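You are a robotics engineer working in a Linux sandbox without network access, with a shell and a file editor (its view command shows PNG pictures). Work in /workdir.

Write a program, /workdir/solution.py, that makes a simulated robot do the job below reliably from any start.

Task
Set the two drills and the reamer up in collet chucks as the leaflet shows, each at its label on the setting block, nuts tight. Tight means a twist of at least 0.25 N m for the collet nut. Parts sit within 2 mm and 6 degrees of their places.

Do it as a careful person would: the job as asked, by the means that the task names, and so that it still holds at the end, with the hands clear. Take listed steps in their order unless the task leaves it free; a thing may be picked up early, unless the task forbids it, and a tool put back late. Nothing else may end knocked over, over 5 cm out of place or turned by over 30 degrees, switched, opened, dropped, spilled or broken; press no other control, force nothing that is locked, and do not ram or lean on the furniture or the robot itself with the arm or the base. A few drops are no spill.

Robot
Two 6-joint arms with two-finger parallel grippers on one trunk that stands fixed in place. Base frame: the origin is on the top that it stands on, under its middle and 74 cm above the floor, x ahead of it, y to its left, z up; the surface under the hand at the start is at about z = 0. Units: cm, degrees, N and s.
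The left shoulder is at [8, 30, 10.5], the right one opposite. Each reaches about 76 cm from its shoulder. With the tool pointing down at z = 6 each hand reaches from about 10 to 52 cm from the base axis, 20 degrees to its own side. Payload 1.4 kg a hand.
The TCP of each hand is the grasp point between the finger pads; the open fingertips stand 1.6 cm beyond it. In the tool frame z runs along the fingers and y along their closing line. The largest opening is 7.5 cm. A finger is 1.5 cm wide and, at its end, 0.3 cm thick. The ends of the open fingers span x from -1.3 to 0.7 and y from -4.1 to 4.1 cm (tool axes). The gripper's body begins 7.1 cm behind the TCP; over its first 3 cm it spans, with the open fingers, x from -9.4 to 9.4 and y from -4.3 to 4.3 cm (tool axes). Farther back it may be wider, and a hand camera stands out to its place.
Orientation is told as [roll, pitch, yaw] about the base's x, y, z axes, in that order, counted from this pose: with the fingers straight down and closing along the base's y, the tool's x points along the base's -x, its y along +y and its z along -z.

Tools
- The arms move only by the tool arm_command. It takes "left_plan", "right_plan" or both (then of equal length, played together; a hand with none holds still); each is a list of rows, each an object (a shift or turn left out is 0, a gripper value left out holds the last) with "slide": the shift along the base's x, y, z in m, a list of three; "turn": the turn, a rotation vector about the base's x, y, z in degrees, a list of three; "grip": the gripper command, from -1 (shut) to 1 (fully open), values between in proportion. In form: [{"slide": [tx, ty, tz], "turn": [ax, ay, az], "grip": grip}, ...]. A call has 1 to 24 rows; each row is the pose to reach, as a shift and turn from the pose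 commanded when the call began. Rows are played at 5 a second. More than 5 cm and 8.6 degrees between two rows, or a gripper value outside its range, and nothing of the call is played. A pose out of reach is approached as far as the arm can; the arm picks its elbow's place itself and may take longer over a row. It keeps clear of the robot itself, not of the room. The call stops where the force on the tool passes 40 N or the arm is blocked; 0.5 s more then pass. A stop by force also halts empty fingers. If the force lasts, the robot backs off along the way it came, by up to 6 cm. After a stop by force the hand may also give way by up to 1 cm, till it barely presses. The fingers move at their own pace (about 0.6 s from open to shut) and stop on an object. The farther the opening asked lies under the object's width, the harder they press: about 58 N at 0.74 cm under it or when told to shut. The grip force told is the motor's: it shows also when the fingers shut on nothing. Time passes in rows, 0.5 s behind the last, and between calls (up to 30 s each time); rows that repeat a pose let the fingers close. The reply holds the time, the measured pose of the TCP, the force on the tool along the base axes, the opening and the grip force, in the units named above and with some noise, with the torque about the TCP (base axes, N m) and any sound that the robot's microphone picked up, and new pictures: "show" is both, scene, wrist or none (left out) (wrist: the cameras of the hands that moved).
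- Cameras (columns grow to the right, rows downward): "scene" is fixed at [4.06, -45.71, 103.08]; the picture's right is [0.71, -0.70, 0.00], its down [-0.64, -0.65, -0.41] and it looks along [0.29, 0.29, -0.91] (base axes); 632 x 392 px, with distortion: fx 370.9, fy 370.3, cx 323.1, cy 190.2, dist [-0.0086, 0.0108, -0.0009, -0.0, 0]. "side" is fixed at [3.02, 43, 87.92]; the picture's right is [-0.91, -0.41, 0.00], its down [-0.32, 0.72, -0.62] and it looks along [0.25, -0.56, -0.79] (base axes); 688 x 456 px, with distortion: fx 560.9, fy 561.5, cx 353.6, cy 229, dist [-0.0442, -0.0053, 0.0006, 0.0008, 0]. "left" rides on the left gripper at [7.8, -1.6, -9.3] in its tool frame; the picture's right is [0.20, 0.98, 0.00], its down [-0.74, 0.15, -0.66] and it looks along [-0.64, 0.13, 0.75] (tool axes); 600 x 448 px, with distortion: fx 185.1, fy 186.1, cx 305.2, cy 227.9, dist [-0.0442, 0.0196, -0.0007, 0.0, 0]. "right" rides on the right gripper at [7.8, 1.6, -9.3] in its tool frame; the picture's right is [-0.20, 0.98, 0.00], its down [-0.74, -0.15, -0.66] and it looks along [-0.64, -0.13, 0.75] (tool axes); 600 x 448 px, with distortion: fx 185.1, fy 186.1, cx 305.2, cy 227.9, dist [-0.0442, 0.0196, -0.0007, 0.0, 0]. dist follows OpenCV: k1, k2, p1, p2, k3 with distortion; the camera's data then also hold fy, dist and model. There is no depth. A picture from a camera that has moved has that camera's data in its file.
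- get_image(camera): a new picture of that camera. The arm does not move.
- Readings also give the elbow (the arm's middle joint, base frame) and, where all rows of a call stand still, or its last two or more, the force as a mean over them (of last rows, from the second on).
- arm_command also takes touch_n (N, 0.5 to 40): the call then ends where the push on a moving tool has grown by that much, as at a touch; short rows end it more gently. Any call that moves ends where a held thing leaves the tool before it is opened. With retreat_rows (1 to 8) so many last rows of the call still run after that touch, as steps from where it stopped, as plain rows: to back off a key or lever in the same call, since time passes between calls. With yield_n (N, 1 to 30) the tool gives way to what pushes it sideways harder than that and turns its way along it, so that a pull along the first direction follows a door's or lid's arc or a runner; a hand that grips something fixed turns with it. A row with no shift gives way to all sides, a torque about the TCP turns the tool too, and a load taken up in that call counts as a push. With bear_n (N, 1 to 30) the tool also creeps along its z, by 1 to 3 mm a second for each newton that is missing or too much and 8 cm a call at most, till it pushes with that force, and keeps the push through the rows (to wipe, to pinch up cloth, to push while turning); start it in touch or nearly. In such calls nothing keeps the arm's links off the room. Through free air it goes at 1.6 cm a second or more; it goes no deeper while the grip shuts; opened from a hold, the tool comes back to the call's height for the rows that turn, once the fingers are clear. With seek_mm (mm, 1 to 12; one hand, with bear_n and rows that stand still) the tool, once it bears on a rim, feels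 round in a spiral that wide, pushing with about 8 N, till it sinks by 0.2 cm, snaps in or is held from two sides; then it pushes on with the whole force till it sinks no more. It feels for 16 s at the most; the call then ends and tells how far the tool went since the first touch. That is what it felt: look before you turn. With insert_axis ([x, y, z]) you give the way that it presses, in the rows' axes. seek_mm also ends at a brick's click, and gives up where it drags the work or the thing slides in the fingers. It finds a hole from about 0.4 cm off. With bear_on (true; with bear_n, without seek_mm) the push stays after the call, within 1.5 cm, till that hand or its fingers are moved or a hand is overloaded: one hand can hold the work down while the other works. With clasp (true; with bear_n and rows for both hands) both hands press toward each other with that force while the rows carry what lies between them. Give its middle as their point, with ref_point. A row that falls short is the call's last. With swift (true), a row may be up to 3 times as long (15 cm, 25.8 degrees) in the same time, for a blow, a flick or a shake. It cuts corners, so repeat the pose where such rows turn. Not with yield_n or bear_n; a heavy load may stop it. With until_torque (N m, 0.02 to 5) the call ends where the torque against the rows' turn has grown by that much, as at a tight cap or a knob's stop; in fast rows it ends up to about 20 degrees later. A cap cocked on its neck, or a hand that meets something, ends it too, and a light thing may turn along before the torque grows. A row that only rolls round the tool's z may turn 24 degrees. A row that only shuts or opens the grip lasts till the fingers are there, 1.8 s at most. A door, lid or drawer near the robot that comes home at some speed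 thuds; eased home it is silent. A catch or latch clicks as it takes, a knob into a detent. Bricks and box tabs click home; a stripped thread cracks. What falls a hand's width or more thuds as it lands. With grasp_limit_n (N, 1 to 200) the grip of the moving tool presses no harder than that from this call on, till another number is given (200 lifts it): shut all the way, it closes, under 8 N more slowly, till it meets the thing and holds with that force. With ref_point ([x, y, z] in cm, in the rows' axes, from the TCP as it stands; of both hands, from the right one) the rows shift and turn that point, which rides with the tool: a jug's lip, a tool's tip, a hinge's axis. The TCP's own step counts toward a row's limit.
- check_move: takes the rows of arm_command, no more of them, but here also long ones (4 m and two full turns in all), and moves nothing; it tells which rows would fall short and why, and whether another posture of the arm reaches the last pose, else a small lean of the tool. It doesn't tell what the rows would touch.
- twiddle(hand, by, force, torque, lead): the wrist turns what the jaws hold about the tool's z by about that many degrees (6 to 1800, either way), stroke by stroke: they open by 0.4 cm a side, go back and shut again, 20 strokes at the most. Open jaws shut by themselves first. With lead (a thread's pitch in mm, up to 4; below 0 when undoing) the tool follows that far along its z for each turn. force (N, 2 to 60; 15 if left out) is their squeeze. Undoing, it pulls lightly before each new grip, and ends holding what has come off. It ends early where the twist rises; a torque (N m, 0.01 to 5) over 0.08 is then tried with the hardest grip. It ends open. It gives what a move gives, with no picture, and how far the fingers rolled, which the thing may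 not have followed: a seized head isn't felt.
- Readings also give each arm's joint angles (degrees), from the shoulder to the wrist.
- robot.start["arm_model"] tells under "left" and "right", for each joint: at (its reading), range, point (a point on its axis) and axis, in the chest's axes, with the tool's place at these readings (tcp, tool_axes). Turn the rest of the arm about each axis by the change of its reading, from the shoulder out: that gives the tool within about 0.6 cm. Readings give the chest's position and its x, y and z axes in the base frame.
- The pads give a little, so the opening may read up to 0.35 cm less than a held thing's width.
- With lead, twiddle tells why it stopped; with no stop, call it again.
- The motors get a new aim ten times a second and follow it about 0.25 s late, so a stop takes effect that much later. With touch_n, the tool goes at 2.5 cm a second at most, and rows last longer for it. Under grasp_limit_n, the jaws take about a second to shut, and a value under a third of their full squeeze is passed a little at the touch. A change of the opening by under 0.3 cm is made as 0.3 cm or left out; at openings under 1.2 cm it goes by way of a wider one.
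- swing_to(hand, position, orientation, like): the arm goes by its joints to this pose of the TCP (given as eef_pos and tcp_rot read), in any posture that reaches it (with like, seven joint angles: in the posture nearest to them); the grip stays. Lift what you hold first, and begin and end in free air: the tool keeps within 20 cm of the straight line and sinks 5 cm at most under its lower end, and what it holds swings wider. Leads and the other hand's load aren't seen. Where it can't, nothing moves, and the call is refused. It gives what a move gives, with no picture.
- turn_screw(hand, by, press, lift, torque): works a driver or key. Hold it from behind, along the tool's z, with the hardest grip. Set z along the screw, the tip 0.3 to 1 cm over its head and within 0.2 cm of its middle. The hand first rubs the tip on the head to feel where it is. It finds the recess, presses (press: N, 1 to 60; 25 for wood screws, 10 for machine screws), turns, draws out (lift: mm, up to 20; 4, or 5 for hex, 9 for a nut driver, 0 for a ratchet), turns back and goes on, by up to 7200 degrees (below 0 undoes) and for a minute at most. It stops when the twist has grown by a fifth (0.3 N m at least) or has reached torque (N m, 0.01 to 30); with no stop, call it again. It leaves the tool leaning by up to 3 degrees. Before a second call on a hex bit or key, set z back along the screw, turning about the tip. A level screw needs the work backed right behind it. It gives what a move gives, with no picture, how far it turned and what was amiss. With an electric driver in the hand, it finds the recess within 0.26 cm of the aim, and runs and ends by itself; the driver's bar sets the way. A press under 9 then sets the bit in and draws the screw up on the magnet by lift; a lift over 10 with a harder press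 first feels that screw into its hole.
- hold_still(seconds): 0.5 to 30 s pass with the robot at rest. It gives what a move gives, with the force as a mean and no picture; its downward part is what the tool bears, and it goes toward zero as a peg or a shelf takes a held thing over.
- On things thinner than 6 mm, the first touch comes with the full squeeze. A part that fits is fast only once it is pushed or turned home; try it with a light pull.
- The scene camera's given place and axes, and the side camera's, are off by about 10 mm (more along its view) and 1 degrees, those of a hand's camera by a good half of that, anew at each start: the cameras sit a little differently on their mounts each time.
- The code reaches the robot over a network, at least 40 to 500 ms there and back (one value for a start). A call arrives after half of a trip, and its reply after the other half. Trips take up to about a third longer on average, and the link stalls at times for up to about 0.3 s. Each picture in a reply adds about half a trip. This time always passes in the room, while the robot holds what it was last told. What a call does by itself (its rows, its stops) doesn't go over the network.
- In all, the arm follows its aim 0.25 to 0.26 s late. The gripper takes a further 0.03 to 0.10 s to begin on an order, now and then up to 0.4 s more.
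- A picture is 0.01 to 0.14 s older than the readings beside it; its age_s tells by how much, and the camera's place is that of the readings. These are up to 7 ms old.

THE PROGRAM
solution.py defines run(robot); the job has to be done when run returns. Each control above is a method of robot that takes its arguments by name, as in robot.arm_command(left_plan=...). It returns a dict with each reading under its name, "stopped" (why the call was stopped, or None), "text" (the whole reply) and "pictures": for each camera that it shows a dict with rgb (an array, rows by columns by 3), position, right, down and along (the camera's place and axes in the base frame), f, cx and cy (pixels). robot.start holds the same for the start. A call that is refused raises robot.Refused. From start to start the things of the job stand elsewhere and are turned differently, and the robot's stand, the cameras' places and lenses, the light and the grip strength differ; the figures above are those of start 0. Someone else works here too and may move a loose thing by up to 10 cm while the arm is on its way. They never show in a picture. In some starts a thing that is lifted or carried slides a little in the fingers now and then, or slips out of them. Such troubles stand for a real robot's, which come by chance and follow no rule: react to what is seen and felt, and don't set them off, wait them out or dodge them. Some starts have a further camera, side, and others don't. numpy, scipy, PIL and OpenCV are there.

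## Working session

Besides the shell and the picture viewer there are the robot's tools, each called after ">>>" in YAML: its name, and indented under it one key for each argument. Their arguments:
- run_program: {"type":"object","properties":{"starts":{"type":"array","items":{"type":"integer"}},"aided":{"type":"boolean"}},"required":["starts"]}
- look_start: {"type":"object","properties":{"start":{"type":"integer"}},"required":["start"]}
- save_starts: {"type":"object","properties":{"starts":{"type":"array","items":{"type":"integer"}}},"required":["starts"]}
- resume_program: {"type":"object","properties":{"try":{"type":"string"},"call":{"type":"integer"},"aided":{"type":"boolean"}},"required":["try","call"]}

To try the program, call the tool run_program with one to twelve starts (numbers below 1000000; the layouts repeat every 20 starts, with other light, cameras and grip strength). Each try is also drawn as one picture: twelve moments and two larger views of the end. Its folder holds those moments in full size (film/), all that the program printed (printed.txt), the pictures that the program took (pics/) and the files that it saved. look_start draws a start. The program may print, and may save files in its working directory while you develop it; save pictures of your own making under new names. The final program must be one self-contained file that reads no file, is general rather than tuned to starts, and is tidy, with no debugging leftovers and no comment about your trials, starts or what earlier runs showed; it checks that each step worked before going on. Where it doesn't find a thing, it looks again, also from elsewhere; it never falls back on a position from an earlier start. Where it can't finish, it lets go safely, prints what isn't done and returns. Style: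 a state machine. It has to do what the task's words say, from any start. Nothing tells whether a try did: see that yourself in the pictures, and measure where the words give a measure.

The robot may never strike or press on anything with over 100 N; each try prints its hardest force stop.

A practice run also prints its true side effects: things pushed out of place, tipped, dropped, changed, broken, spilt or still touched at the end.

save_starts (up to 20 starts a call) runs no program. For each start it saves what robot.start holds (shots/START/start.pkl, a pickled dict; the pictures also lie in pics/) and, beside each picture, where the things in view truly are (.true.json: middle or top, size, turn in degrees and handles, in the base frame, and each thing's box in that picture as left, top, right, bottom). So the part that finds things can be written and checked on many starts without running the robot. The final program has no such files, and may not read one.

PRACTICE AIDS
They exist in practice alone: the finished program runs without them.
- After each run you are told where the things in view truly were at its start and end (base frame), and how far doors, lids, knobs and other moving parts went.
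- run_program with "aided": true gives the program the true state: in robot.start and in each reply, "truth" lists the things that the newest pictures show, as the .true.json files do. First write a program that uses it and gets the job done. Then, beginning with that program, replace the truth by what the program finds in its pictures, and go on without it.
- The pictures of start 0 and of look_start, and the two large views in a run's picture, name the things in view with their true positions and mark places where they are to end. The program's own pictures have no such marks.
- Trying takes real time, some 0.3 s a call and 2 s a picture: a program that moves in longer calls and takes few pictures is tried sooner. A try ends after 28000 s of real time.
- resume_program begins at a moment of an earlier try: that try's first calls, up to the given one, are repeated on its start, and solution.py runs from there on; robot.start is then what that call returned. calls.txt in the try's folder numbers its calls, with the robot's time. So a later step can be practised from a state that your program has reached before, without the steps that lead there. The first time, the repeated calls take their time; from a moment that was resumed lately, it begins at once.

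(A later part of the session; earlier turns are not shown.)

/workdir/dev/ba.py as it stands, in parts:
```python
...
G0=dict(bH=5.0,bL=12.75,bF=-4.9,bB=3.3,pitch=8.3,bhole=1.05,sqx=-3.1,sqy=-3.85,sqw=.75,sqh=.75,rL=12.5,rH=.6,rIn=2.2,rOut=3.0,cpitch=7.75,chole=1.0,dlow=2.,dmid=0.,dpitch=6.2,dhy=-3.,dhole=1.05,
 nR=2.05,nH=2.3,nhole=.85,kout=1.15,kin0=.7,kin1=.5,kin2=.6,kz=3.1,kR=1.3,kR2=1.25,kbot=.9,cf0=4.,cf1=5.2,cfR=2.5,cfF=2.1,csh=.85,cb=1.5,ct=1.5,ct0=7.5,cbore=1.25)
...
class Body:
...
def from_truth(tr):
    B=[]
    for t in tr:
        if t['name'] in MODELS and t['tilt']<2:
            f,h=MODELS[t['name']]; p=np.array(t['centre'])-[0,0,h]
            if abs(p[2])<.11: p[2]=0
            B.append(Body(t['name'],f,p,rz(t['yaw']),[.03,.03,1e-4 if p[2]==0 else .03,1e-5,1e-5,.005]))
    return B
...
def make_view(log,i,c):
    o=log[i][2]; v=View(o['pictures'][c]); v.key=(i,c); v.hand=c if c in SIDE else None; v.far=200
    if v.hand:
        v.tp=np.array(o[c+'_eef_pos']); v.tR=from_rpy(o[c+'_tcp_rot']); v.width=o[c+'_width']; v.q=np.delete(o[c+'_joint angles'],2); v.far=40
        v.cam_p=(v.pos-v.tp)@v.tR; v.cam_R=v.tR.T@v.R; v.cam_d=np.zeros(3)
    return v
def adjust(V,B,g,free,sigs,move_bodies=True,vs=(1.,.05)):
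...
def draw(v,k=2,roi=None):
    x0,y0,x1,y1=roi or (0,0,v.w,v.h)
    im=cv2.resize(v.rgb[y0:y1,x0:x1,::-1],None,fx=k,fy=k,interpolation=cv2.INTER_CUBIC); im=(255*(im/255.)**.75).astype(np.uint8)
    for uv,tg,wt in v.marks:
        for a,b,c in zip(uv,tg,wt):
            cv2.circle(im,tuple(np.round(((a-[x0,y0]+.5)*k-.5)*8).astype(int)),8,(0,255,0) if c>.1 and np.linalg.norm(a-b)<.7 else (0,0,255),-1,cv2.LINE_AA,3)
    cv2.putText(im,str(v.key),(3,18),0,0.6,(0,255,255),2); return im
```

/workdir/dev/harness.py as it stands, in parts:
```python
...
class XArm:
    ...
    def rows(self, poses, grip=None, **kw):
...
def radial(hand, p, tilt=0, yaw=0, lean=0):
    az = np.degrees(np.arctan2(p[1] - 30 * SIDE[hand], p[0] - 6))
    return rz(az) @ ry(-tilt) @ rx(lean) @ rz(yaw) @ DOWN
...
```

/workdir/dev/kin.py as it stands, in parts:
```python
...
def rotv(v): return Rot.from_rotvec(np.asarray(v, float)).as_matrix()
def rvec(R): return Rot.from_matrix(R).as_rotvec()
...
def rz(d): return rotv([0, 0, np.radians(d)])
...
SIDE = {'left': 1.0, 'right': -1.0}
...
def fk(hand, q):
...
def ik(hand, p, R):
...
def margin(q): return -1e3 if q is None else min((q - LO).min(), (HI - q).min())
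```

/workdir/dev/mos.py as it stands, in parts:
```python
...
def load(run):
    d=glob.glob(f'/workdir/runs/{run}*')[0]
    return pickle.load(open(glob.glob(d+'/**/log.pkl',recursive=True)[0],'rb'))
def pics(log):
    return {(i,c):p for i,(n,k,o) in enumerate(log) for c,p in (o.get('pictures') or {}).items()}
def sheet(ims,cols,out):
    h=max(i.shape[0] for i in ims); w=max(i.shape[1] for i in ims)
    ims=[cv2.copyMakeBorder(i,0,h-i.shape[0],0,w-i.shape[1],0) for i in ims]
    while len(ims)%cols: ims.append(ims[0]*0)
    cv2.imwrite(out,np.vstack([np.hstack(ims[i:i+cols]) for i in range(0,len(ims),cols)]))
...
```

View /workdir/v/o.png

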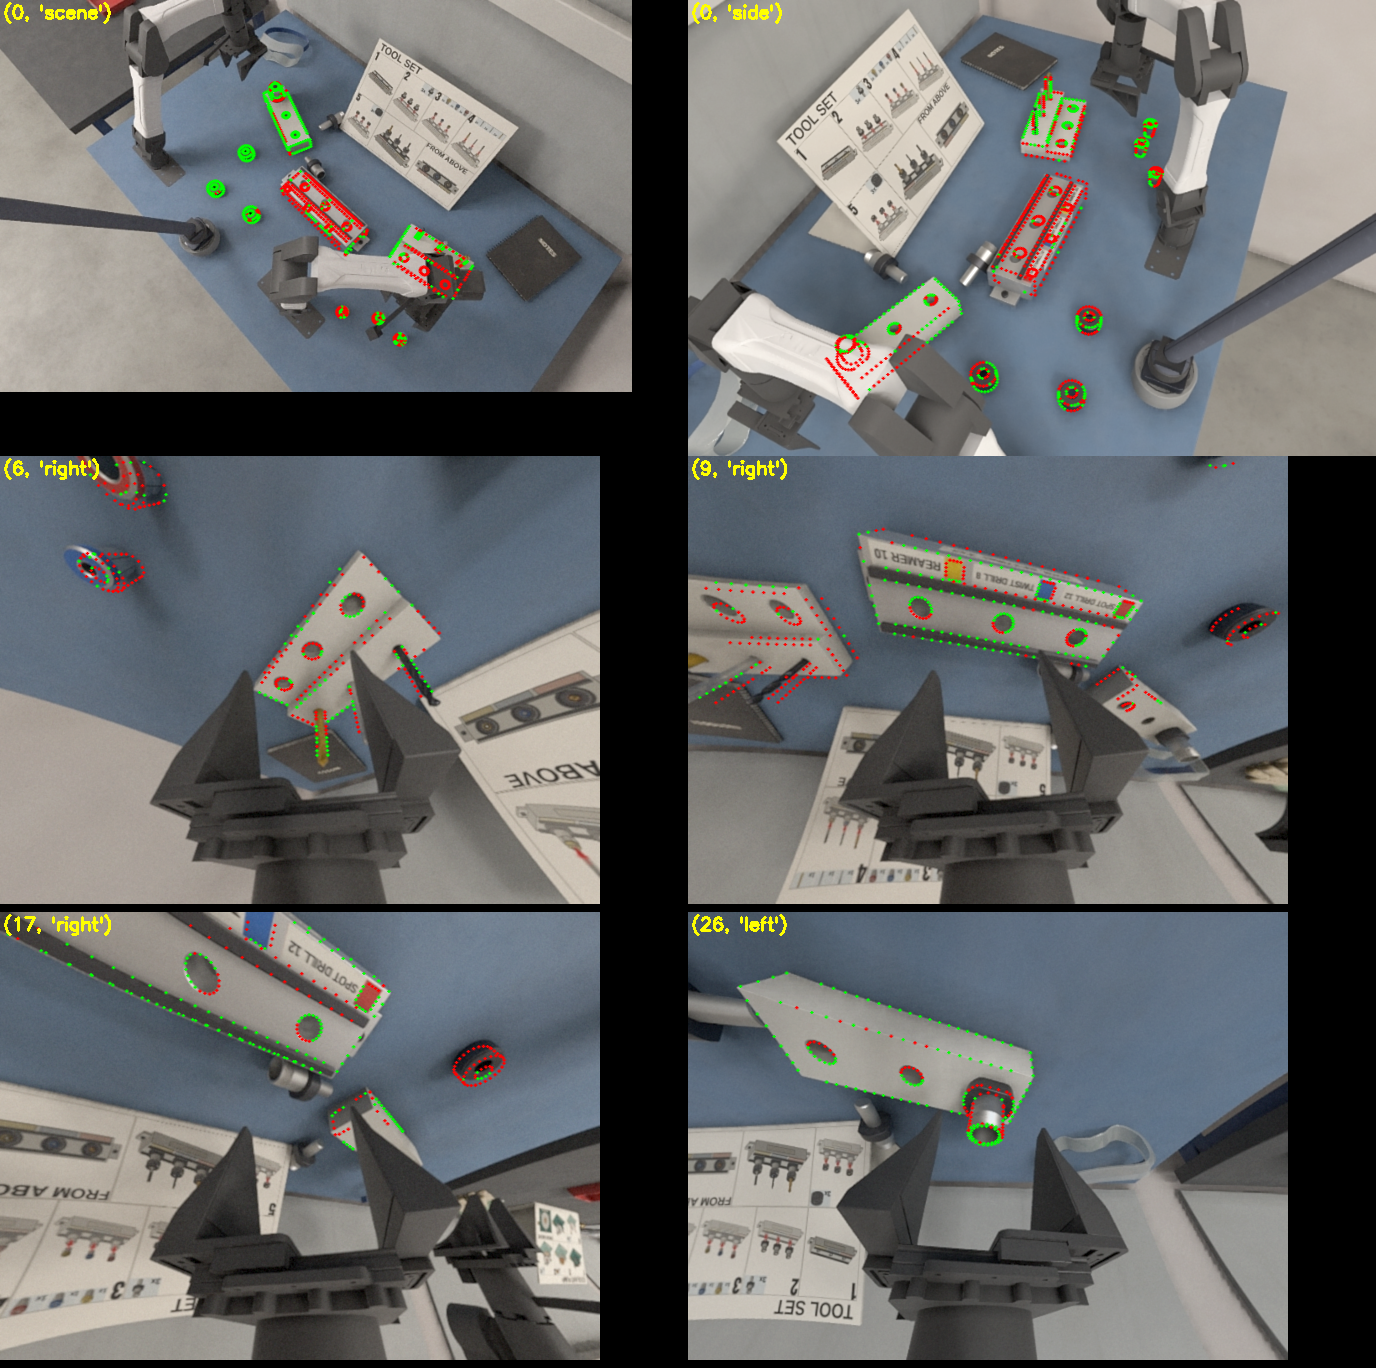

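```bash
cd /workdir/dev && cat > t3.py <<'EOF'
from ba import *
log=load('003'); tr={}
for n,k,o in log:
    for t in o.get('truth',[]): tr[(t['name'],tuple(t['centre']))]=t
B=from_truth(tr.values()); g=dict(G0)
V=[make_view(log,i,c) for (i,c) in pics(log) if i not in(19,20,21,22) and not (i==31 and c in('scene','side','right','left'))]
S=[v for v in V if not v.hand]
for v in S: adjust([v],B,g,[],[10,10,7,7,5,5,3,3,2,1.5,1],False,(1.5,.02))
best=None
for dx in(-1,0,1):
  for dy in (-1.5,-.5,.5):
    b=Body('block',block,(30.5+dx,-19+dy,0),rz(-91),[2,2,1e-4,1e-5,1e-5,.1])
    for v in S: v.pos0,v.R0=v.pos.copy(),v.R.copy()
    r=adjust(S,[b],g,[],[4,3,2,2,1,1],True,(1e-4,1e-6))
    if best is None or r[1]>best[0]: best=(r[1],b)
blk=best[1]; print(blk.p,np.degrees(rvec(blk.R))); B.append(blk); blk.p0=blk.p.copy()
def refit():
  for v in V:
    if not v.hand: continue
    if v.hand=='right': v.cam_d=np.array([0,.5,0])
    best=None; starts=[(v.pos.copy(),v.R.copy())]
    d=(np.array([.3,.5,0]),np.array([0,2.5,-.8])) if v.hand=='right' else (np.array([.0,.5,-.4]),np.array([0,1.6,.9]))
    starts.append((v.pos0+v.tR@d[0],v.tR@rotv(np.radians(d[1])*[1,-1 if v.hand=='right' else 1,1])@v.cam_R))
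    for p0,R0 in starts:
      for sg in ([10,7,5,5,3,3,2,1.5,1],[4,3,2,1.5,1]):
        v.pos,v.R=p0.copy(),R0.copy(); r=adjust([v],B,g,[],sg,False,(.7,.03))
        if best is None or r[1]>best[0]: best=(r[1],v.pos,v.R,v.marks)
    _,v.pos,v.R,v.marks=best; v.n=best[0]
refit()
print(adjust(V,B,g,list(g),[3,2,2,1.5,1.5,1],True,(.7,.03))[:2])
refit()
r=adjust(V,B,g,list(g),[2,1.5,1.5,1,1,.8,.8],True,(.7,.03)); print(r[:2])
print({k:(round(float(g[k]),3),round(float(s),3)) for k,s in zip(g,r[2][-len(g):])}); print(blk.p,np.degrees(rvec(blk.R)))
for v in V:
    if v.hand: print(v.key,round(v.n),v.q,(v.pos-v.pos0)@v.tR,np.degrees(rvec(v.R@v.R0.T))@v.tR)
pickle.dump((g,[(v.key,v.pos,v.R) for v in V],[(b.name,b.p,b.R) for b in B]),open('t3.pkl','wb'))
sheet([draw(v,1) for v in V if v.key in [(0,'side'),(3,'right'),(6,'right'),(9,'right'),(17,'right'),(26,'left')]],2,'../v/o.png')
EOF
time python3 t3.py
```

```text
[ 30.96 -18.11  -0.  ] [ -0.    0.  -89.9]
(np.float64(0.2342412334470711), np.float64(8138.155322817132))
(np.float64(0.19028665494634037), np.float64(7845.43863086528))
{'bH': (4.797, 0.019), 'bL': (12.984, 0.014), 'bF': (-4.953, 0.008), 'bB': (3.356, 0.013), 'pitch': (8.498, 0.01), 'bhole': (1.018, 0.004), 'sqx': (-3.025, 0.009), 'sqy': (-3.938, 0.008), 'sqw': (0.746, 0.006), 'sqh': (0.824, 0.005), 'rL': (12.497, 0.2), 'rH': (0.82, 0.023), 'rIn': (2.22, 0.007), 'rOut': (2.919, 0.008), 'cpitch': (7.738, 0.017), 'chole': (1.057, 0.007), 'dlow': (1.534, 0.015), 'dmid': (-0.047, 0.015), 'dpitch': (6.213, 0.013), 'dhy': (-3.03, 0.013), 'dhole': (1.081, 0.007), 'nR': (2.018, 0.006), 'nH': (2.345, 0.016), 'nhole': (0.837, 0.009), 'kout': (1.127, 0.006), 'kin0': (0.719, 0.014), 'kin1': (0.523, 0.014), 'kin2': (0.565, 0.016), 'kz': (3.132, 0.021), 'kR': (1.281, 0.007), 'kR2':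 (1.277, 0.019), 'kbot': (0.87, 0.016), 'cf0': (4.098, 0.036), 'cf1': (5.509, 0.027), 'cfR': (2.475, 0.012), 'cfF': (2.117, 0.027), 'csh': (0.85, 0.2), 'cb': (1.61, 0.016), 'ct': (1.556, 0.017), 'ct0': (7.5, 0.2), 'cbore': (1.24, 0.012)}
[ 30.96 -17.97   0.  ] [  0.     0.   -89.99]
(0, 'right') 291 [-44.9   4.2  98.9  76.8  90.2 -44.7] [ 0.55 -0.03  0.06] [ 1.09 -1.28 -1.28]
(0, 'left') 172 [ 0.2 24.9 72.6 82.3 89.8  0.3] [ 0.18  0.2  -0.89] [1.06 1.84 0.81]
(2, 'right') 189 [-48.1   3.1  93.5  83.2  90.2   0.2] [ 0.24 -0.35  0.21] [-0.17 -2.25 -1.31]
(3, 'right') 92 [-42.8  -3.8 120.9  62.9  90.2   0.3] [-0.86 -0.38 -0.39] [-1.05  2.08 -0.01]
(4, 'right') 201 [-44.9   6.2 106.   67.5  90.2   0. ] [ 0.26 -0.29  0.24] [-0.28 -2.26 -1.37]
(5, 'right') 295 [-32.7  14.9  76.1  78.8  90.2  -0.1] [ 0.31 -0.27  0.09] [-0.35 -2.27 -1.23]
(6, 'right') 268 [-33.   23.2  81.9  74.8  89.9  -0.1] [ 0.3  -0.23  0.28] [-0.25 -2.38 -1.43]
(7, 'right') 397 [-24.4   3.2  93.6  82.9  90.2  -0.1] [ 0.41 -0.23  0.25] [-0.41 -2.58 -1.5 ]
(8, 'right') 463 [ 4.8  2.7 96.1 81.3 89.8  0. ] [0.37 0.36 0.24] [ 0.09 -2.69 -1.41]
(9, 'right') 454 [22.   8.9 91.4 79.8 90.   0.2] [0.24 0.66 0.21] [ 0.27 -2.55 -1.43]
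(10, 'right') 361 [ 21.9   9.4 102.4  68.2  90.    0.2] [0.18 0.66 0.19] [ 0.24 -2.48 -1.52]
(11, 'right') 268 [36.5 12.5 98.6 68.6 89.8  0.1] [0.01 0.89 0.18] [ 0.46 -2.3  -1.48]
(12, 'right') 366 [ 31.4   0.8 100.3  78.7  89.9 -51.8] [-0.56  0.72 -0.07] [ 1.89 -0.79 -1.56]
(13, 'right') 281 [ 15.6   1.1 100.1  78.9  90.   51.8] [ 0.55  0.21 -0.01] [-1.64 -2.3  -1.6 ]
(14, 'right') 48 [16.8  0.6 79.2 65.4 90.5  0.1] [-0.27  0.15  0.03] [-1.   -1.5  -1.24]
(15, 'right') 83 [21.1 10.9 79.3 54.9 90.2  0. ] [-0.26  0.29  0.01] [-0.72 -1.3  -1.  ]
(16, 'right') 48 [ 0.   5.  86.  54.  90.3  0. ] [-0.14  0.16 -0.59] [-0.34 -1.64 -1.1 ]
(17, 'right') 253 [35.8 16.7 80.7 72.5 90.3  0.1] [0.06 0.87 0.06] [ 0.26 -2.27 -1.51]
(18, 'right') 138 [36.1 33.3 71.6 75.  90.   0. ] [-0.05  0.8   0.2 ] [ 0.2  -1.99 -1.35]
(23, 'right') 240 [35.5 16.7 81.1 72.2 90.  -0.1] [0.05 0.89 0.07] [ 0.28 -2.24 -1.52]
(24, 'right') 190 [-48.3   3.6  92.7  83.8  90.    0.3] [ 0.24 -0.37  0.19] [-0.13 -2.26 -1.04]
(25, 'left') 249 [15.3 19.3 73.7 72.3 89.6  0. ] [ 0.24  0.26 -0.65] [0.65 2.04 0.91]
(26, 'left') 215 [15.2 23.1 77.5 64.5 89.6  0. ] [ 0.27  0.31 -0.66] [0.74 2.06 0.97]
(27, 'left') 231 [15.3 19.6 73.  72.6 89.6 -0.2] [ 0.21  0.29 -0.67] [0.69 2.1  0.84]
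(28, 'left') 227 [41.6 10.2 94.7 74.9 90.   0.1] [ 0.3   0.61 -0.52] [0.63 1.62 1.16]
(29, 'left') 156 [ 41.6  12.5 109.   58.4  90.    0.2] [ 0.32  0.68 -0.54] [0.69 1.6  1.17]
(30, 'left') 222 [41.8 10.2 95.1 74.7 90.   0.4] [ 0.29  0.67 -0.53] [0.64 1.6  0.93]
real	0m59.195s
user	0m58.777s
sys	0m0.316s
```

View /workdir/v/o.png

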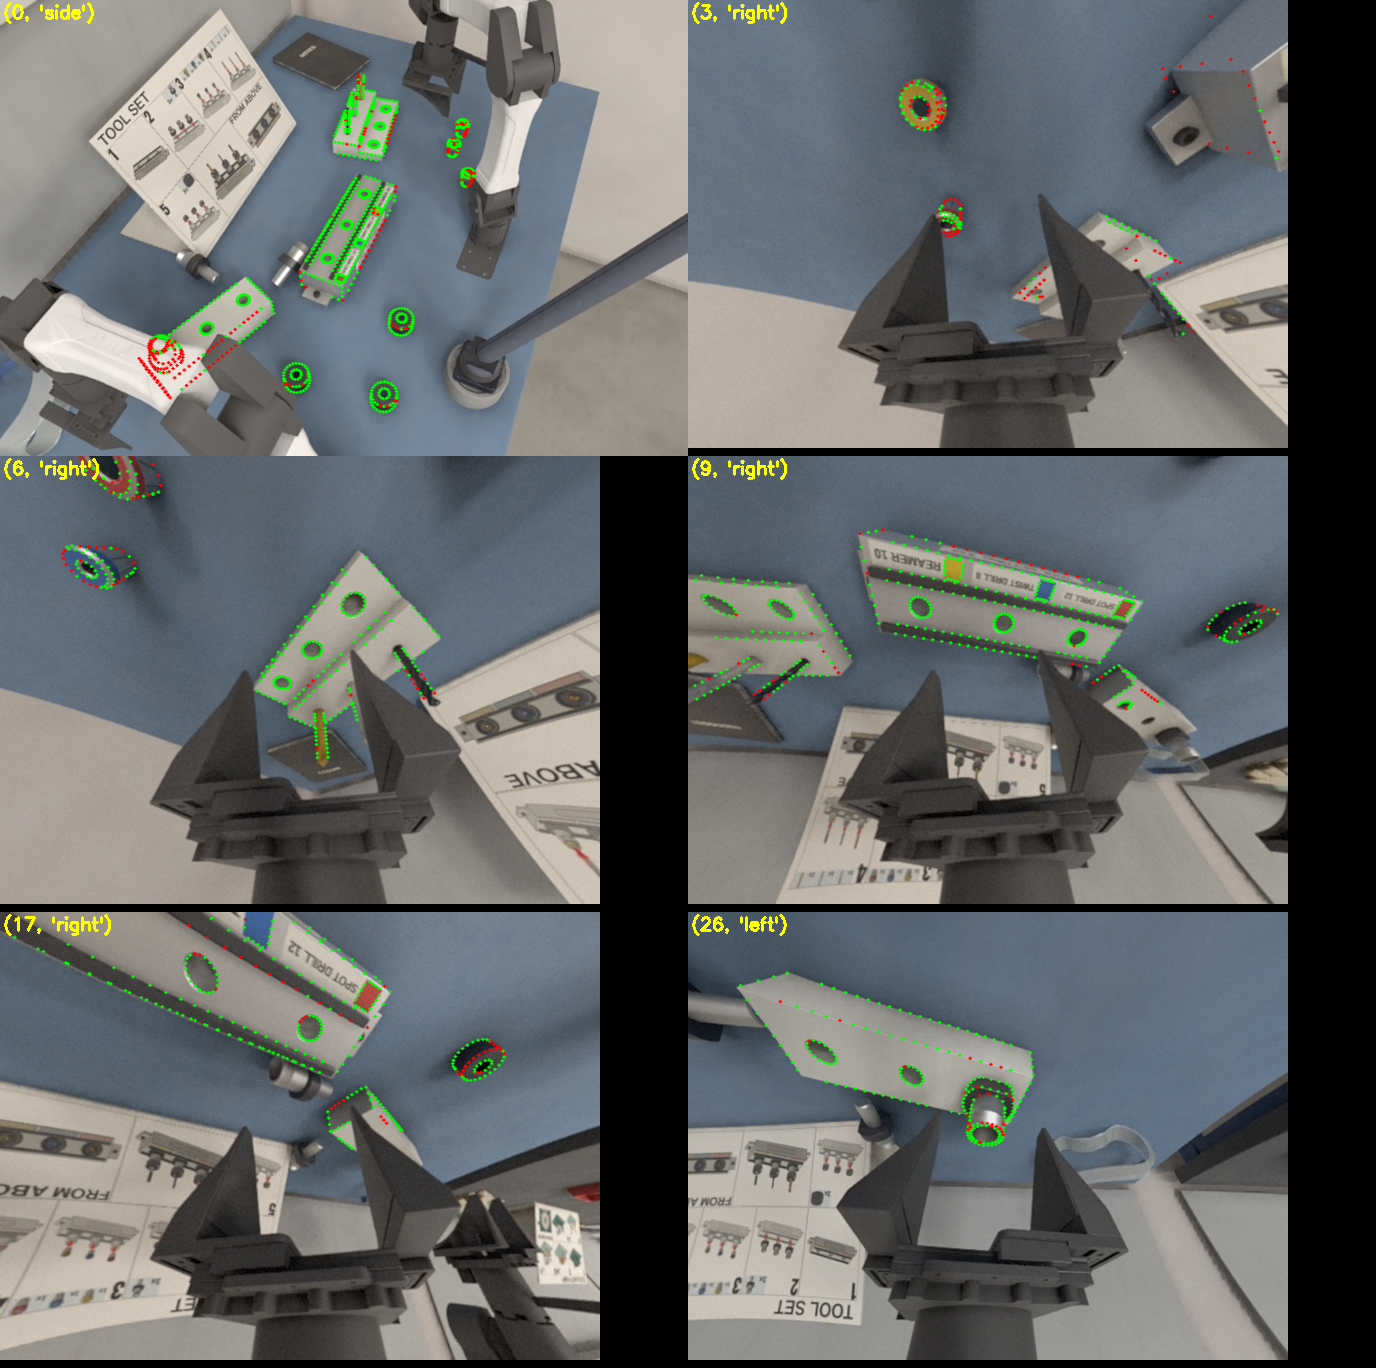

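```bash
cd /workdir/dev && cat > t4.py <<'EOF'
from ba import *
from scipy.optimize import least_squares
log=load('003'); g,VV,BB=pickle.load(open('t3.pkl','rb'))
V=[]
for key,pos,R in VV:
    if key[1]=='right' and key[0] not in(3,14,15,16,18):
        v=make_view(log,*key); v.pos,v.R=pos,R; V.append(v)
def model(x,v):
    q=ik(v.hand,v.tp,v.tR); p,R,_=fk(v.hand,q+x[6:12])
    cp=p+R@(v.cam_p+x[12:15]); cR=R@rotv(np.radians(x[15:18]))@v.cam_R
    b=np.array([6,-30,0]); Rb=rotv(np.radians(x[3:6]))
    return b+Rb@(cp-b)+x[:3],Rb@cR
def res(x):
    o=[]
    for v in V:
        p,R=model(x,v); o.append(np.r_[(v.pos-p)@v.tR,np.degrees(rvec(v.R@R.T))@v.tR])
    return np.array(o)
sig=np.r_[[.5]*3,[.5]*3,[1.5]*6,[.4]*3,[.5]*3]
r=least_squares(lambda x:np.r_[(res(x)/[.03,.03,.03,.1,.1,.1]).ravel(),x/sig],np.zeros(18))
print(r.x.reshape(-1,6)); 
for v,e in zip(V,res(r.x)): print(v.key,e)
EOF
time python3 t4.py
```

```text
[[-0.77  0.25 -0.1   0.09 -0.48  0.02]
 [ 0.15  0.24 -0.25 -1.75  0.7  -1.03]
 [-0.06  0.38 -0.16 -0.56 -0.22 -0.23]]
(0, 'right') [ 0.01  0.01 -0.05 -0.01  0.16  0.12]
(2, 'right') [ 0.01  0.11 -0.03  0.09 -0.02  0.09]
(4, 'right') [ 0.03  0.07  0.   -0.04 -0.    0.03]
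(5, 'right') [-0.02 -0.07  0.04 -0.15  0.07  0.11]
(6, 'right') [-0.02 -0.06  0.09 -0.08 -0.05 -0.02]
(7, 'right') [ 0.02 -0.15  0.05 -0.29 -0.2  -0.1 ]
(8, 'right') [ 0.01 -0.06  0.04 -0.02 -0.23  0.02]
(9, 'right') [ 0.01 -0.03  0.02  0.02 -0.1  -0.01]
(10, 'right') [-0.   -0.02  0.   -0.01 -0.03 -0.11]
(11, 'right') [-0.01  0.03 -0.02  0.09  0.11 -0.05]
(12, 'right') [-0.09  0.05  0.01  0.16  0.1  -0.14]
(13, 'right') [ 0.02  0.04 -0.08  0.21 -0.11 -0.19]
(17, 'right') [ 0.02 -0.02 -0.01 -0.06  0.14 -0.07]
(23, 'right') [ 0.    0.01 -0.   -0.05  0.17 -0.07]
(24, 'right') [ 0.02  0.09 -0.06  0.13 -0.02  0.38]
real	0m0.738s
user	0m0.787s
sys	0m0.108s
```

```bash
cd /workdir/dev && cat > e2.py <<'EOF'
def main(r):
    L, R = XArm(r, 'left'), XArm(r, 'right')
    rng = np.random.default_rng(1)
    def jgo(A, p, Rm, grip):
        q0, q1 = ik(A.h, A.cp, A.cR), ik(A.h, p, Rm); n = 2
        while True:
            poses = [fk(A.h, q0 + (q1 - q0) * i / n)[:2] for i in range(n + 1)]
            if all(np.linalg.norm(a[0] - b[0]) < 4 and np.degrees(np.linalg.norm(rvec(a[1] @ b[1].T))) < 8 for a, b in zip(poses, poses[1:])): break
            n += 1
        poses = [(a + [0, 0, max(0, 14.5 - a[2])] if margin(ik(A.h, a + [0, 0, max(0, 14.5 - a[2])], b)) > 0 and 0 < i < n else a, b) for i, (a, b) in enumerate(poses)]
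        poses = poses[1:] + [poses[-1]] * 2
        while poses:
            part, poses = poses[:24], poses[24:]
            o = A.rows(part, grip, **({} if poses else {'show': 'wrist'}))
        print(len(r.log) - 1, A.h, q1, A.p - p)
    for A, lo, hi, aim in ((R, (20, -40, 14), (38, -8, 25), (31, -18, 4)), (L, (20, -6, 14), (38, 22, 25), (37, 2, 4))):
        k = 0
        while k < 24:
            p = rng.uniform(lo, hi); Rm = radial(A.h, p, rng.uniform(-8, 35), rng.uniform(-100, 100), rng.uniform(-30, 30))
            if margin(ik(A.h, p, Rm)) < 4: continue
            cam = p + Rm @ [7.8, 0, -9.3]; d = np.array(aim) - cam
            pts = np.array([p + Rm @ [x, y, -7] for x in (-9.5, 9.5) for y in (-6, 6)])
            if d @ (Rm @ [-.64, 0, .75]) / np.linalg.norm(d) < .8 or pts[:, 2].min() < 14 or pts[:, 0].max() > 47: continue
            jgo(A, p, Rm, [1, 1, 0, 1, -1, 1, 1, .5][k % 8]); k += 1
        p = np.array([22, 48 * SIDE[A.h], 17]); jgo(A, p, radial(A.h, p, 5), 1)
    r.get_image(camera='scene'); r.get_image(camera='side')
EOF
cat kin.py harness.py e2.py > ../solution.py
```

```text
(no output)
```

>>> run_program:
  starts: [1,4,8,10]
  aided: true

```text
start 1: the program ran to its end; ended at 185 s after 52 calls; force stops 0; side effects: none; picture: runs/004_start1/film.png
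truly, at the start (base frame, cm): collet chuck middle [44.8, 30.8, 4.5], turned 89.0 degrees; large collet middle [26.6, -44.7, 1.8], turned 48.0 degrees; spot drill middle [46.5, -48.7, 5.7], turned -71.0 degrees; collet chuck middle [49.9, 14.1, 4.5], turned -115.0 degrees; small collet middle [18.5, -56.4, 1.8], turned -85.0 degrees; twist drill middle [42.5, -37.0, 5.7], turned -71.0 degrees; collet chuck middle [39.0, 4.2, 5.1], turned -90.0 degrees; medium collet middle [24.5, -35.9, 1.8], turned -168.0 degrees; reamer middle [44.5, -42.8, 5.7], turned -71.0 degrees; collet nut middle [20.3, 21.2, 1.3], turned -146.0 degrees; collet nut middle [26.6, 13.7, 1.3], turned -179.0 degrees; collet nut middle [22.8, 6.1, 1.3], turned -73.0 degrees; drill stand middle [41.6, -43.8, 1.7], turned -71.0 degrees; chuck stand middle [39.0, 12.0, 2.3], turned -90.0 degrees; safety goggles middle [64.0, 35.0, 3.7], turned -70.0 degrees; notebook middle [61.0, -68.0, 0.7], turned -102.0 degrees
truly, at the end (base frame, cm): collet chuck middle [44.8, 30.8, 4.5], turned 89.0 degrees; large collet middle [26.6, -44.7, 1.8], turned 48.0 degrees; spot drill middle [46.5, -48.7, 5.7], turned -71.0 degrees; collet chuck middle [49.9, 14.1, 4.5], turned -115.0 degrees; small collet middle [18.5, -56.4, 1.8], turned -85.0 degrees; twist drill middle [42.5, -37.0, 5.7], turned -71.0 degrees; collet chuck middle [39.0, 4.2, 5.1], turned -90.0 degrees; medium collet middle [24.5, -35.9, 1.8], turned -168.0 degrees; reamer middle [44.5, -42.8, 5.7], turned -71.0 degrees; collet nut middle [20.3, 21.2, 1.3], turned -146.0 degrees; collet nut middle [26.6, 13.7, 1.3], turned -179.0 degrees; collet nut middle [22.8, 6.1, 1.3], turned -73.0 degrees; drill stand middle [41.6, -43.8, 1.7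], turned -71.0 degrees; chuck stand middle [39.0, 12.0, 2.3], turned -90.0 degrees; safety goggles middle [64.0, 35.0, 3.7], turned -70.0 degrees
 ]
16 right [ 15.08 -14.41  98.96  82.61  83.92   8.5 ] [ 0.17 -0.01  0.01]
17 right [-10.51 -21.51 105.06  82.16  86.7    0.95] [-0.15 -0.08  0.01]
18 right [ 50.93 -25.29 116.85  59.68 107.31   6.83] [ 0.05 -0.01 -0.12]
19 right [ 41.79 -18.16 109.83  83.45 122.8   27.48] [-0.1  -0.15 -0.07]
20 right [-12.37 -13.54  96.5   69.57  81.82 -81.47] [-0.08  0.21 -0.08]
21 right [ -2.95 -25.22 110.39  79.37  74.44   7.39] [ 0.13 -0.12  0.01]
22 right [ 55.3   -3.21  93.73  80.85 112.64 -52.53] [-0.13 -0.01 -0.19]
23 right [ 33.71 -22.16 117.92  79.39 116.59  11.66] [-0.11  0.12 -0.15]
24 right [ 38.38 -14.86 112.4   59.03 117.09 -49.97] [-0.12  0.12 -0.11]
25 right [-48.37  -1.    94.65  81.35  90.     0.  ] [-0.01  0.03 -0.11]
26 left [ 32.23 -30.74 120.66  65.41  82.03 -36.71] [-0.07 -0.04 -0.05]
27 left [ 22.62 -13.3  103.98  69.98  56.55  48.02] [-0.    0.   -0.18]
28 left [ 38.27  16.9   73.41  81.5  114.31   6.04] [0.04 0.15 0.06]
29 left [52.81  6.01 80.44 82.82 89.4  16.82] [ 0.06 -0.08  0.05]
30 left [ 18.37  -2.11 100.16  72.65  63.13  24.71] [0.05 0.09 0.03]
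31 left [ 60.66 -24.51 107.94  78.9  125.6  -56.04] [ 0.06 -0.1  -0.09]
32 left [ 28.72 -19.35 109.71  72.94  70.27 -37.11] [0.05 0.19 0.06]
33 left [ 61.65  -2.07 101.56  72.77 121.95  70.46] [-0.09 -0.03  0.04]
34 left [ 11.13 -15.3  114.1   60.34  63.44  22.34] [-0.14  0.02 -0.06]
35 left [55.77 -2.61 94.04 73.45 98.9  22.48] [-0.22  0.15  0.09]
36 left [ 40.78 -18.69  99.1   71.14 110.72   1.51] [-0.06  0.01 -0.09]
37 left [37.99 -0.61 93.34 58.28 69.72 48.  ] [-0.16  0.28  0.12]
38 left [ 68.08 -17.77 107.44  75.77 123.02 -39.77] [ 0.15 -0.04  0.06]
39 left [ 31.09   0.16 107.1   49.05  54.46  69.62] [0.06 0.02 0.03]
40 left [ -1.34  -0.98 105.82  68.84  56.8   57.36] [-0.16 -0.18 -0.01]
41 left [-14.3  -21.62 124.4   76.5   49.27  31.31] [-0.07 -0.17 -0.  ]
42 left [ 77.75   1.5   80.23  78.84 117.54  -6.83] [-0.03 -0.29 -0.23]
43 left [ 43.38 -11.55 113.23  45.79  82.31  52.32] [0.03 0.02 0.  ]
44 left [ 66.91 -12.64  95.52  76.8  116.91  51.28] [ 0.01 -0.   -0.04]
45 left [ 17.16 -17.91 115.87  55.24  68.72  54.23] [-0.04  0.18 -0.02]
46 left [ 61.22  -4.2   91.96  72.33  99.79 -46.7 ] [-0.04  0.06 -0.05]
47 left [ 24.72  -9.44 104.75  59.68  64.12 -28.77] [-0.03  0.06  0.09]
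48 left [ 32.65   7.76  72.4   74.64  72.35 -77.55] [ 0.09 -0.08 -0.04]
49 left [ 22.06  -6.87  98.75  77.43  78.24 -10.17] [ 0.09 -0.14 -0.09]
50 left [-48.37  -1.    94.65  81.35  90.     0.  ] [-0.19 -0.09 -0.07]

start 4: the program ran to its end; ended at 169 s after 52 calls; force stops 0; side effects: none; picture: runs/004_start4/film.png
truly, at the start (base frame, cm): collet chuck middle [44.9, 24.7, 4.5], turned 87.0 degrees; large collet middle [11.7, -47.6, 1.8], turned 165.0 degrees; spot drill middle [37.0, -53.2, 5.7], turned -90.0 degrees; collet chuck middle [40.3, 6.4, 5.1], turned -95.0 degrees; small collet middle [29.2, -60.4, 1.8], turned -87.0 degrees; twist drill middle [37.0, -40.8, 5.7], turned -90.0 degrees; collet chuck middle [39.6, -1.3, 5.1], turned -95.0 degrees; medium collet middle [24.4, -38.2, 1.8], turned 105.0 degrees; reamer middle [37.0, -47.0, 5.7], turned -90.0 degrees; collet nut middle [31.2, 17.3, 1.3], turned -118.0 degrees; collet nut middle [22.5, 18.0, 1.3], turned 98.0 degrees; collet nut middle [26.5, 4.0, 1.3], turned 129.0 degrees; drill stand middle [34.0, -47.0, 1.7], turned -90.0 degrees; safety goggles middle [64.0, 35.0, 3.7], turned -70.0 degrees; chuck stand middle [40.3, 6.4, 2.3], turned -95.0 degrees; leaflet middle [60.6, -25.7, 13.3], turned -89.0 degrees
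truly, at the end (base frame, cm): collet chuck middle [44.9, 24.7, 4.5], turned 87.0 degrees; large collet middle [11.7, -47.6, 1.8], turned 165.0 degrees; spot drill middle [37.0, -53.2, 5.7], turned -90.0 degrees; collet chuck middle [40.3, 6.4, 5.1], turned -95.0 degrees; small collet middle [29.2, -60.4, 1.8], turned -87.0 degrees; twist drill middle [37.0, -40.8, 5.7], turned -90.0 degrees; collet chuck middle [39.6, -1.3, 5.1], turned -95.0 degrees; medium collet middle [24.4, -38.2, 1.8], turned 105.0 degrees; reamer middle [37.0, -47.0, 5.7], turned -90.0 degrees; collet nut middle [31.2, 17.3, 1.3], turned -118.0 degrees; collet nut middle [22.5, 18.0, 1.3], turned 98.0 degrees; collet nut middle [26.5, 4.0, 1.3], turned 129.0 degrees; drill stand middle [34.0, -47.0, 1.7], turned -90.0 degrees; safety goggles middle [64.0, 35.0, 3.7], turned -70.0 degrees; leaflet middle [60.6, -25.7, 13.3], turned -89.0 degrees
right [ 15.08 -14.41  98.96  82.61  83.92   8.5 ] [ 0.11 -0.07  0.02]
17 right [-10.51 -21.51 105.06  82.16  86.7    0.95] [0.01 0.06 0.19]
18 right [ 50.93 -25.29 116.85  59.68 107.31   6.83] [ 0.07  0.32 -0.07]
19 right [ 41.79 -18.16 109.83  83.45 122.8   27.48] [-0.08 -0.07 -0.05]
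20 right [-12.37 -13.54  96.5   69.57  81.82 -81.47] [ 0.03 -0.1   0.19]
21 right [ -2.95 -25.22 110.39  79.37  74.44   7.39] [ 0.07 -0.07 -0.07]
22 right [ 55.3   -3.21  93.73  80.85 112.64 -52.53] [-0.14  0.08 -0.07]
23 right [ 33.71 -22.16 117.92  79.39 116.59  11.66] [0.06 0.01 0.02]
24 right [ 38.38 -14.86 112.4   59.03 117.09 -49.97] [-0.08 -0.05  0.1 ]
25 right [-48.37  -1.    94.65  81.35  90.     0.  ] [-0.03 -0.13 -0.14]
26 left [ 32.23 -30.74 120.66  65.41  82.03 -36.71] [ 0.01 -0.01 -0.12]
27 left [ 22.62 -13.3  103.98  69.98  56.55  48.02] [ 0.1  -0.06 -0.06]
28 left [ 38.27  16.9   73.41  81.5  114.31   6.04] [-0.03 -0.13 -0.01]
29 left [52.81  6.01 80.44 82.82 89.4  16.82] [-0.3   0.09  0.13]
30 left [ 18.37  -2.11 100.16  72.65  63.13  24.71] [-0.21 -0.06 -0.14]
31 left [ 60.66 -24.51 107.94  78.9  125.6  -56.04] [-0.01 -0.03 -0.06]
32 left [ 28.72 -19.35 109.71  72.94  70.27 -37.11] [-0.08  0.08  0.08]
33 left [ 61.65  -2.07 101.56  72.77 121.95  70.46] [-0.13  0.03  0.  ]
34 left [ 11.13 -15.3  114.1   60.34  63.44  22.34] [ 0.01 -0.15 -0.05]
35 left [55.77 -2.61 94.04 73.45 98.9  22.48] [-0.13 -0.24 -0.1 ]
36 left [ 40.78 -18.69  99.1   71.14 110.72   1.51] [-0.   -0.01 -0.08]
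37 left [37.99 -0.61 93.34 58.28 69.72 48.  ] [-0.05  0.04  0.04]
38 left [ 68.08 -17.77 107.44  75.77 123.02 -39.77] [-0.08 -0.1   0.04]
39 left [ 31.09   0.16 107.1   49.05  54.46  69.62] [-0.04 -0.09  0.03]
40 left [ -1.34  -0.98 105.82  68.84  56.8   57.36] [ 0.12 -0.05 -0.03]
41 left [-14.3  -21.62 124.4   76.5   49.27  31.31] [ 0.2   0.   -0.33]
42 left [ 77.75   1.5   80.23  78.84 117.54  -6.83] [-0.13  0.01 -0.06]
43 left [ 43.38 -11.55 113.23  45.79  82.31  52.32] [-0.03  0.1   0.08]
44 left [ 66.91 -12.64  95.52  76.8  116.91  51.28] [ 0.2  -0.05 -0.14]
45 left [ 17.16 -17.91 115.87  55.24  68.72  54.23] [-0.05  0.11 -0.23]
46 left [ 61.22  -4.2   91.96  72.33  99.79 -46.7 ] [-0.    0.03  0.01]
47 left [ 24.72  -9.44 104.75  59.68  64.12 -28.77] [-0.21  0.02 -0.15]
48 left [ 32.65   7.76  72.4   74.64  72.35 -77.55] [ 0.12 -0.17 -0.17]
49 left [ 22.06  -6.87  98.75  77.43  78.24 -10.17] [-0.06 -0.13  0.01]
50 left [-48.37  -1.    94.65  81.35  90.     0.  ] [0.01 0.05 0.21]

start 8: the program ran to its end; ended at 160 s after 52 calls; force stops 0; side effects: none; picture: runs/004_start8/film.png
truly, at the start (base frame, cm): collet chuck middle [58.6, 16.2, 4.5], turned 19.0 degrees; large collet middle [30.8, -46.0, 1.8], turned -153.0 degrees; spot drill middle [43.4, -49.9, 5.7], turned -99.0 degrees; collet chuck middle [37.1, 11.8, 5.1], turned -95.0 degrees; small collet middle [39.9, -60.0, 1.8], turned -97.0 degrees; twist drill middle [45.4, -37.6, 5.7], turned -99.0 degrees; collet chuck middle [40.2, -7.0, 4.5], turned 49.0 degrees; medium collet middle [26.9, -34.9, 1.8], turned 178.0 degrees; reamer middle [44.4, -43.7, 5.7], turned -99.0 degrees; collet nut middle [25.0, 25.1, 1.3], turned -81.0 degrees; collet nut middle [17.9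, 2.1, 1.3], turned -140.0 degrees; collet nut middle [18.2, -8.8, 1.3], turned 173.0 degrees; drill stand middle [41.4, -43.3, 1.7], turned -99.0 degrees; chuck stand middle [37.1, 11.8, 2.3], turned -95.0 degrees; safety goggles middle [64.0, 35.0, 3.7], turned -70.0 degrees; notebook middle [61.0, -68.0, 0.7], turned -102.0 degrees
truly, at the end (base frame, cm): collet chuck middle [58.6, 16.2, 4.5], turned 19.0 degrees; large collet middle [30.8, -46.0, 1.8], turned -153.0 degrees; spot drill middle [43.4, -49.9, 5.7], turned -99.0 degrees; collet chuck middle [37.1, 11.8, 5.1], turned -95.0 degrees; small collet middle [39.9, -60.0, 1.8], turned -97.0 degrees; twist drill middle [45.4, -37.6, 5.7], turned -99.0 degrees; collet chuck middle [40.2, -7.0, 4.5], turned 49.0 degrees; medium collet middle [26.9, -34.9, 1.8], turned 178.0 degrees; reamer middle [44.4, -43.7, 5.7], turned -99.0 degrees; collet nut middle [25.0, 25.1, 1.3], turned -81.0 degrees; collet nut middle [17.9, 2.1, 1.3], turned -140.0 degrees; collet nut middle [18.2, -8.8, 1.3], turned 173.0 degrees; drill stand middle [41.4, -43.3, 1.7], turned -99.0 degrees; chuck stand middle [37.1, 11.8, 2.3], turned -95.0 degrees; safety goggles middle [64.0, 35.0, 3.7], turned -70.0 degrees
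16 right [ 15.08 -14.41  98.96  82.61  83.92   8.5 ] [ 0.11  0.02 -0.1 ]
17 right [-10.51 -21.51 105.06  82.16  86.7    0.95] [0.05 0.11 0.04]
18 right [ 50.93 -25.29 116.85  59.68 107.31   6.83] [-0.01  0.02  0.01]
19 right [ 41.79 -18.16 109.83  83.45 122.8   27.48] [ 0.06  0.09 -0.03]
20 right [-12.37 -13.54  96.5   69.57  81.82 -81.47] [-0.1  -0.08 -0.06]
21 right [ -2.95 -25.22 110.39  79.37  74.44   7.39] [ 0.06 -0.09 -0.08]
22 right [ 55.3   -3.21  93.73  80.85 112.64 -52.53] [-0.1  -0.08 -0.11]
23 right [ 33.71 -22.16 117.92  79.39 116.59  11.66] [ 0.05 -0.03  0.06]
24 right [ 38.38 -14.86 112.4   59.03 117.09 -49.97] [-0.03  0.08  0.03]
25 right [-48.37  -1.    94.65  81.35  90.     0.  ] [ 0.03  0.02 -0.02]
26 left [ 32.23 -30.74 120.66  65.41  82.03 -36.71] [ 0.12  0.1  -0.02]
27 left [ 22.62 -13.3  103.98  69.98  56.55  48.02] [ 0.04  0.03 -0.08]
28 left [ 38.27  16.9   73.41  81.5  114.31   6.04] [0.   0.06 0.07]
29 left [52.81  6.01 80.44 82.82 89.4  16.82] [ 0.06  0.05 -0.04]
30 left [ 18.37  -2.11 100.16  72.65  63.13  24.71] [ 0.01  0.03 -0.03]
31 left [ 60.66 -24.51 107.94  78.9  125.6  -56.04] [-0.03 -0.02 -0.03]
32 left [ 28.72 -19.35 109.71  72.94  70.27 -37.11] [ 0.01  0.07 -0.04]
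33 left [ 61.65  -2.07 101.56  72.77 121.95  70.46] [0.03 0.03 0.13]
34 left [ 11.13 -15.3  114.1   60.34  63.44  22.34] [-0.24  0.12 -0.01]
35 left [55.77 -2.61 94.04 73.45 98.9  22.48] [-0.15 -0.03 -0.07]
36 left [ 40.78 -18.69  99.1   71.14 110.72   1.51] [-0.05 -0.06 -0.13]
37 left [37.99 -0.61 93.34 58.28 69.72 48.  ] [ 0.03  0.03 -0.03]
38 left [ 68.08 -17.77 107.44  75.77 123.02 -39.77] [ 0.05 -0.1  -0.07]
39 left [ 31.09   0.16 107.1   49.05  54.46  69.62] [-0.01  0.03 -0.05]
40 left [ -1.34  -0.98 105.82  68.84  56.8   57.36] [0.11 0.06 0.01]
41 left [-14.3  -21.62 124.4   76.5   49.27  31.31] [ 0.09  0.   -0.03]
42 left [ 77.75   1.5   80.23  78.84 117.54  -6.83] [-0.08  0.1   0.08]
43 left [ 43.38 -11.55 113.23  45.79  82.31  52.32] [-0.07  0.11 -0.04]
44 left [ 66.91 -12.64  95.52  76.8  116.91  51.28] [ 0.    0.09 -0.16]
45 left [ 17.16 -17.91 115.87  55.24  68.72  54.23] [ 0.04 -0.04  0.03]
46 left [ 61.22  -4.2   91.96  72.33  99.79 -46.7 ] [-0.04 -0.06 -0.04]
47 left [ 24.72  -9.44 104.75  59.68  64.12 -28.77] [-0.01  0.1   0.03]
48 left [ 32.65   7.76  72.4   74.64  72.35 -77.55] [-0.    0.01 -0.09]
49 left [ 22.06  -6.87  98.75  77.43  78.24 -10.17] [-0.12 -0.08 -0.03]
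50 left [-48.37  -1.    94.65  81.35  90.     0.  ] [ 0.15  0.04 -0.01]

start 10: the program ran to its end; ended at 160 s after 52 calls; force stops 0; side effects: none; picture: runs/004_start10/film.png
truly, at the start (base frame, cm): collet chuck middle [47.8, 14.6, 4.5], turned -59.0 degrees; large collet middle [30.9, -43.8, 1.8], turned 23.0 degrees; spot drill middle [38.6, -52.4, 5.7], turned -104.0 degrees; collet chuck middle [39.0, 12.0, 5.1], turned -90.0 degrees; small collet middle [25.6, -47.6, 1.8], turned 14.0 degrees; twist drill middle [41.8, -40.4, 5.7], turned -104.0 degrees; collet chuck middle [41.2, -5.6, 4.5], turned 50.0 degrees; medium collet middle [23.3, -40.3, 1.8], turned 94.0 degrees; reamer middle [40.2, -46.4, 5.7], turned -104.0 degrees; collet nut middle [14.7, 23.7, 1.3], turned 142.0 degrees; collet nut middle [23.6, 3.6, 1.3], turned 82.0 degrees; collet nut middle [21.2, -3.9, 1.3], turned 50.0 degrees; drill stand middle [37.3, -45.6, 1.7], turned -104.0 degrees; chuck stand middle [39.0, 12.0, 2.3], turned -90.0 degrees; safety goggles middle [64.0, 35.0, 3.7], turned -70.0 degrees; leaflet middle [61.8, -20.0, 13.3], turned -94.0 degrees
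truly, at the end (base frame, cm): collet chuck middle [47.8, 14.6, 4.5], turned -59.0 degrees; large collet middle [30.9, -43.8, 1.8], turned 23.0 degrees; spot drill middle [38.6, -52.4, 5.7], turned -104.0 degrees; collet chuck middle [39.0, 12.0, 5.1], turned -90.0 degrees; small collet middle [25.6, -47.6, 1.8], turned 14.0 degrees; twist drill middle [41.8, -40.4, 5.7], turned -104.0 degrees; collet chuck middle [41.2, -5.6, 4.5], turned 50.0 degrees; medium collet middle [23.3, -40.3, 1.8], turned 94.0 degrees; reamer middle [40.2, -46.4, 5.7], turned -104.0 degrees; collet nut middle [14.7, 23.7, 1.3], turned 142.0 degrees; collet nut middle [23.6, 3.6, 1.3], turned 82.0 degrees; collet nut middle [21.2, -3.9, 1.3], turned 50.0 degrees; drill stand middle [37.3, -45.6, 1.7], turned -104.0 degrees; chuck stand middle [39.0, 12.0, 2.3], turned -90.0 degrees; safety goggles middle [64.0, 35.0, 3.7], turned -70.0 degrees
right [ 15.08 -14.41  98.96  82.61  83.92   8.5 ] [ 0.11 -0.03 -0.05]
17 right [-10.51 -21.51 105.06  82.16  86.7    0.95] [-0.05  0.06  0.11]
18 right [ 50.93 -25.29 116.85  59.68 107.31   6.83] [0.02 0.02 0.11]
19 right [ 41.79 -18.16 109.83  83.45 122.8   27.48] [-0.04  0.    0.05]
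20 right [-12.37 -13.54  96.5   69.57  81.82 -81.47] [ 0.04 -0.01 -0.04]
21 right [ -2.95 -25.22 110.39  79.37  74.44   7.39] [ 0.06 -0.11  0.03]
22 right [ 55.3   -3.21  93.73  80.85 112.64 -52.53] [-0.01 -0.   -0.06]
23 right [ 33.71 -22.16 117.92  79.39 116.59  11.66] [-0.02  0.11  0.01]
24 right [ 38.38 -14.86 112.4   59.03 117.09 -49.97] [-0.12 -0.09  0.02]
25 right [-48.37  -1.    94.65  81.35  90.     0.  ] [-0.09 -0.16 -0.05]
26 left [ 32.23 -30.74 120.66  65.41  82.03 -36.71] [-0.09  0.1  -0.06]
27 left [ 22.62 -13.3  103.98  69.98  56.55  48.02] [-0.04  0.06  0.08]
28 left [ 38.27  16.9   73.41  81.5  114.31   6.04] [-0.01 -0.11  0.05]
29 left [52.81  6.01 80.44 82.82 89.4  16.82] [ 0.13 -0.03 -0.09]
30 left [ 18.37  -2.11 100.16  72.65  63.13  24.71] [-0.02  0.14 -0.06]
31 left [ 60.66 -24.51 107.94  78.9  125.6  -56.04] [ 0.09 -0.06  0.02]
32 left [ 28.72 -19.35 109.71  72.94  70.27 -37.11] [-0.13 -0.01 -0.06]
33 left [ 61.65  -2.07 101.56  72.77 121.95  70.46] [ 0.02 -0.05  0.05]
34 left [ 11.13 -15.3  114.1   60.34  63.44  22.34] [-0.01  0.04 -0.01]
35 left [55.77 -2.61 94.04 73.45 98.9  22.48] [-0.1  -0.07  0.11]
36 left [ 40.78 -18.69  99.1   71.14 110.72   1.51] [ 0.11  0.13 -0.12]
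37 left [37.99 -0.61 93.34 58.28 69.72 48.  ] [-0.04  0.05  0.09]
38 left [ 68.08 -17.77 107.44  75.77 123.02 -39.77] [-0.03 -0.13 -0.13]
39 left [ 31.09   0.16 107.1   49.05  54.46  69.62] [0.05 0.1  0.04]
40 left [ -1.34  -0.98 105.82  68.84  56.8   57.36] [0.25 0.12 0.04]
41 left [-14.3  -21.62 124.4   76.5   49.27  31.31] [ 0.1   0.1  -0.13]
42 left [ 77.75   1.5   80.23  78.84 117.54  -6.83] [-0.03 -0.08 -0.01]
43 left [ 43.38 -11.55 113.23  45.79  82.31  52.32] [-0.03  0.06 -0.04]
44 left [ 66.91 -12.64  95.52  76.8  116.91  51.28] [-0.08 -0.12 -0.03]
45 left [ 17.16 -17.91 115.87  55.24  68.72  54.23] [-0.01  0.07  0.  ]
46 left [ 61.22  -4.2   91.96  72.33  99.79 -46.7 ] [-0.16  0.05 -0.06]
47 left [ 24.72  -9.44 104.75  59.68  64.12 -28.77] [ 0.07  0.13 -0.03]
48 left [ 32.65   7.76  72.4   74.64  72.35 -77.55] [-0.13 -0.11  0.08]
49 left [ 22.06  -6.87  98.75  77.43  78.24 -10.17] [ 0.06 -0.04 -0.07]
50 left [-48.37  -1.    94.65  81.35  90.     0.  ] [ 0.15 -0.02 -0.11]
```

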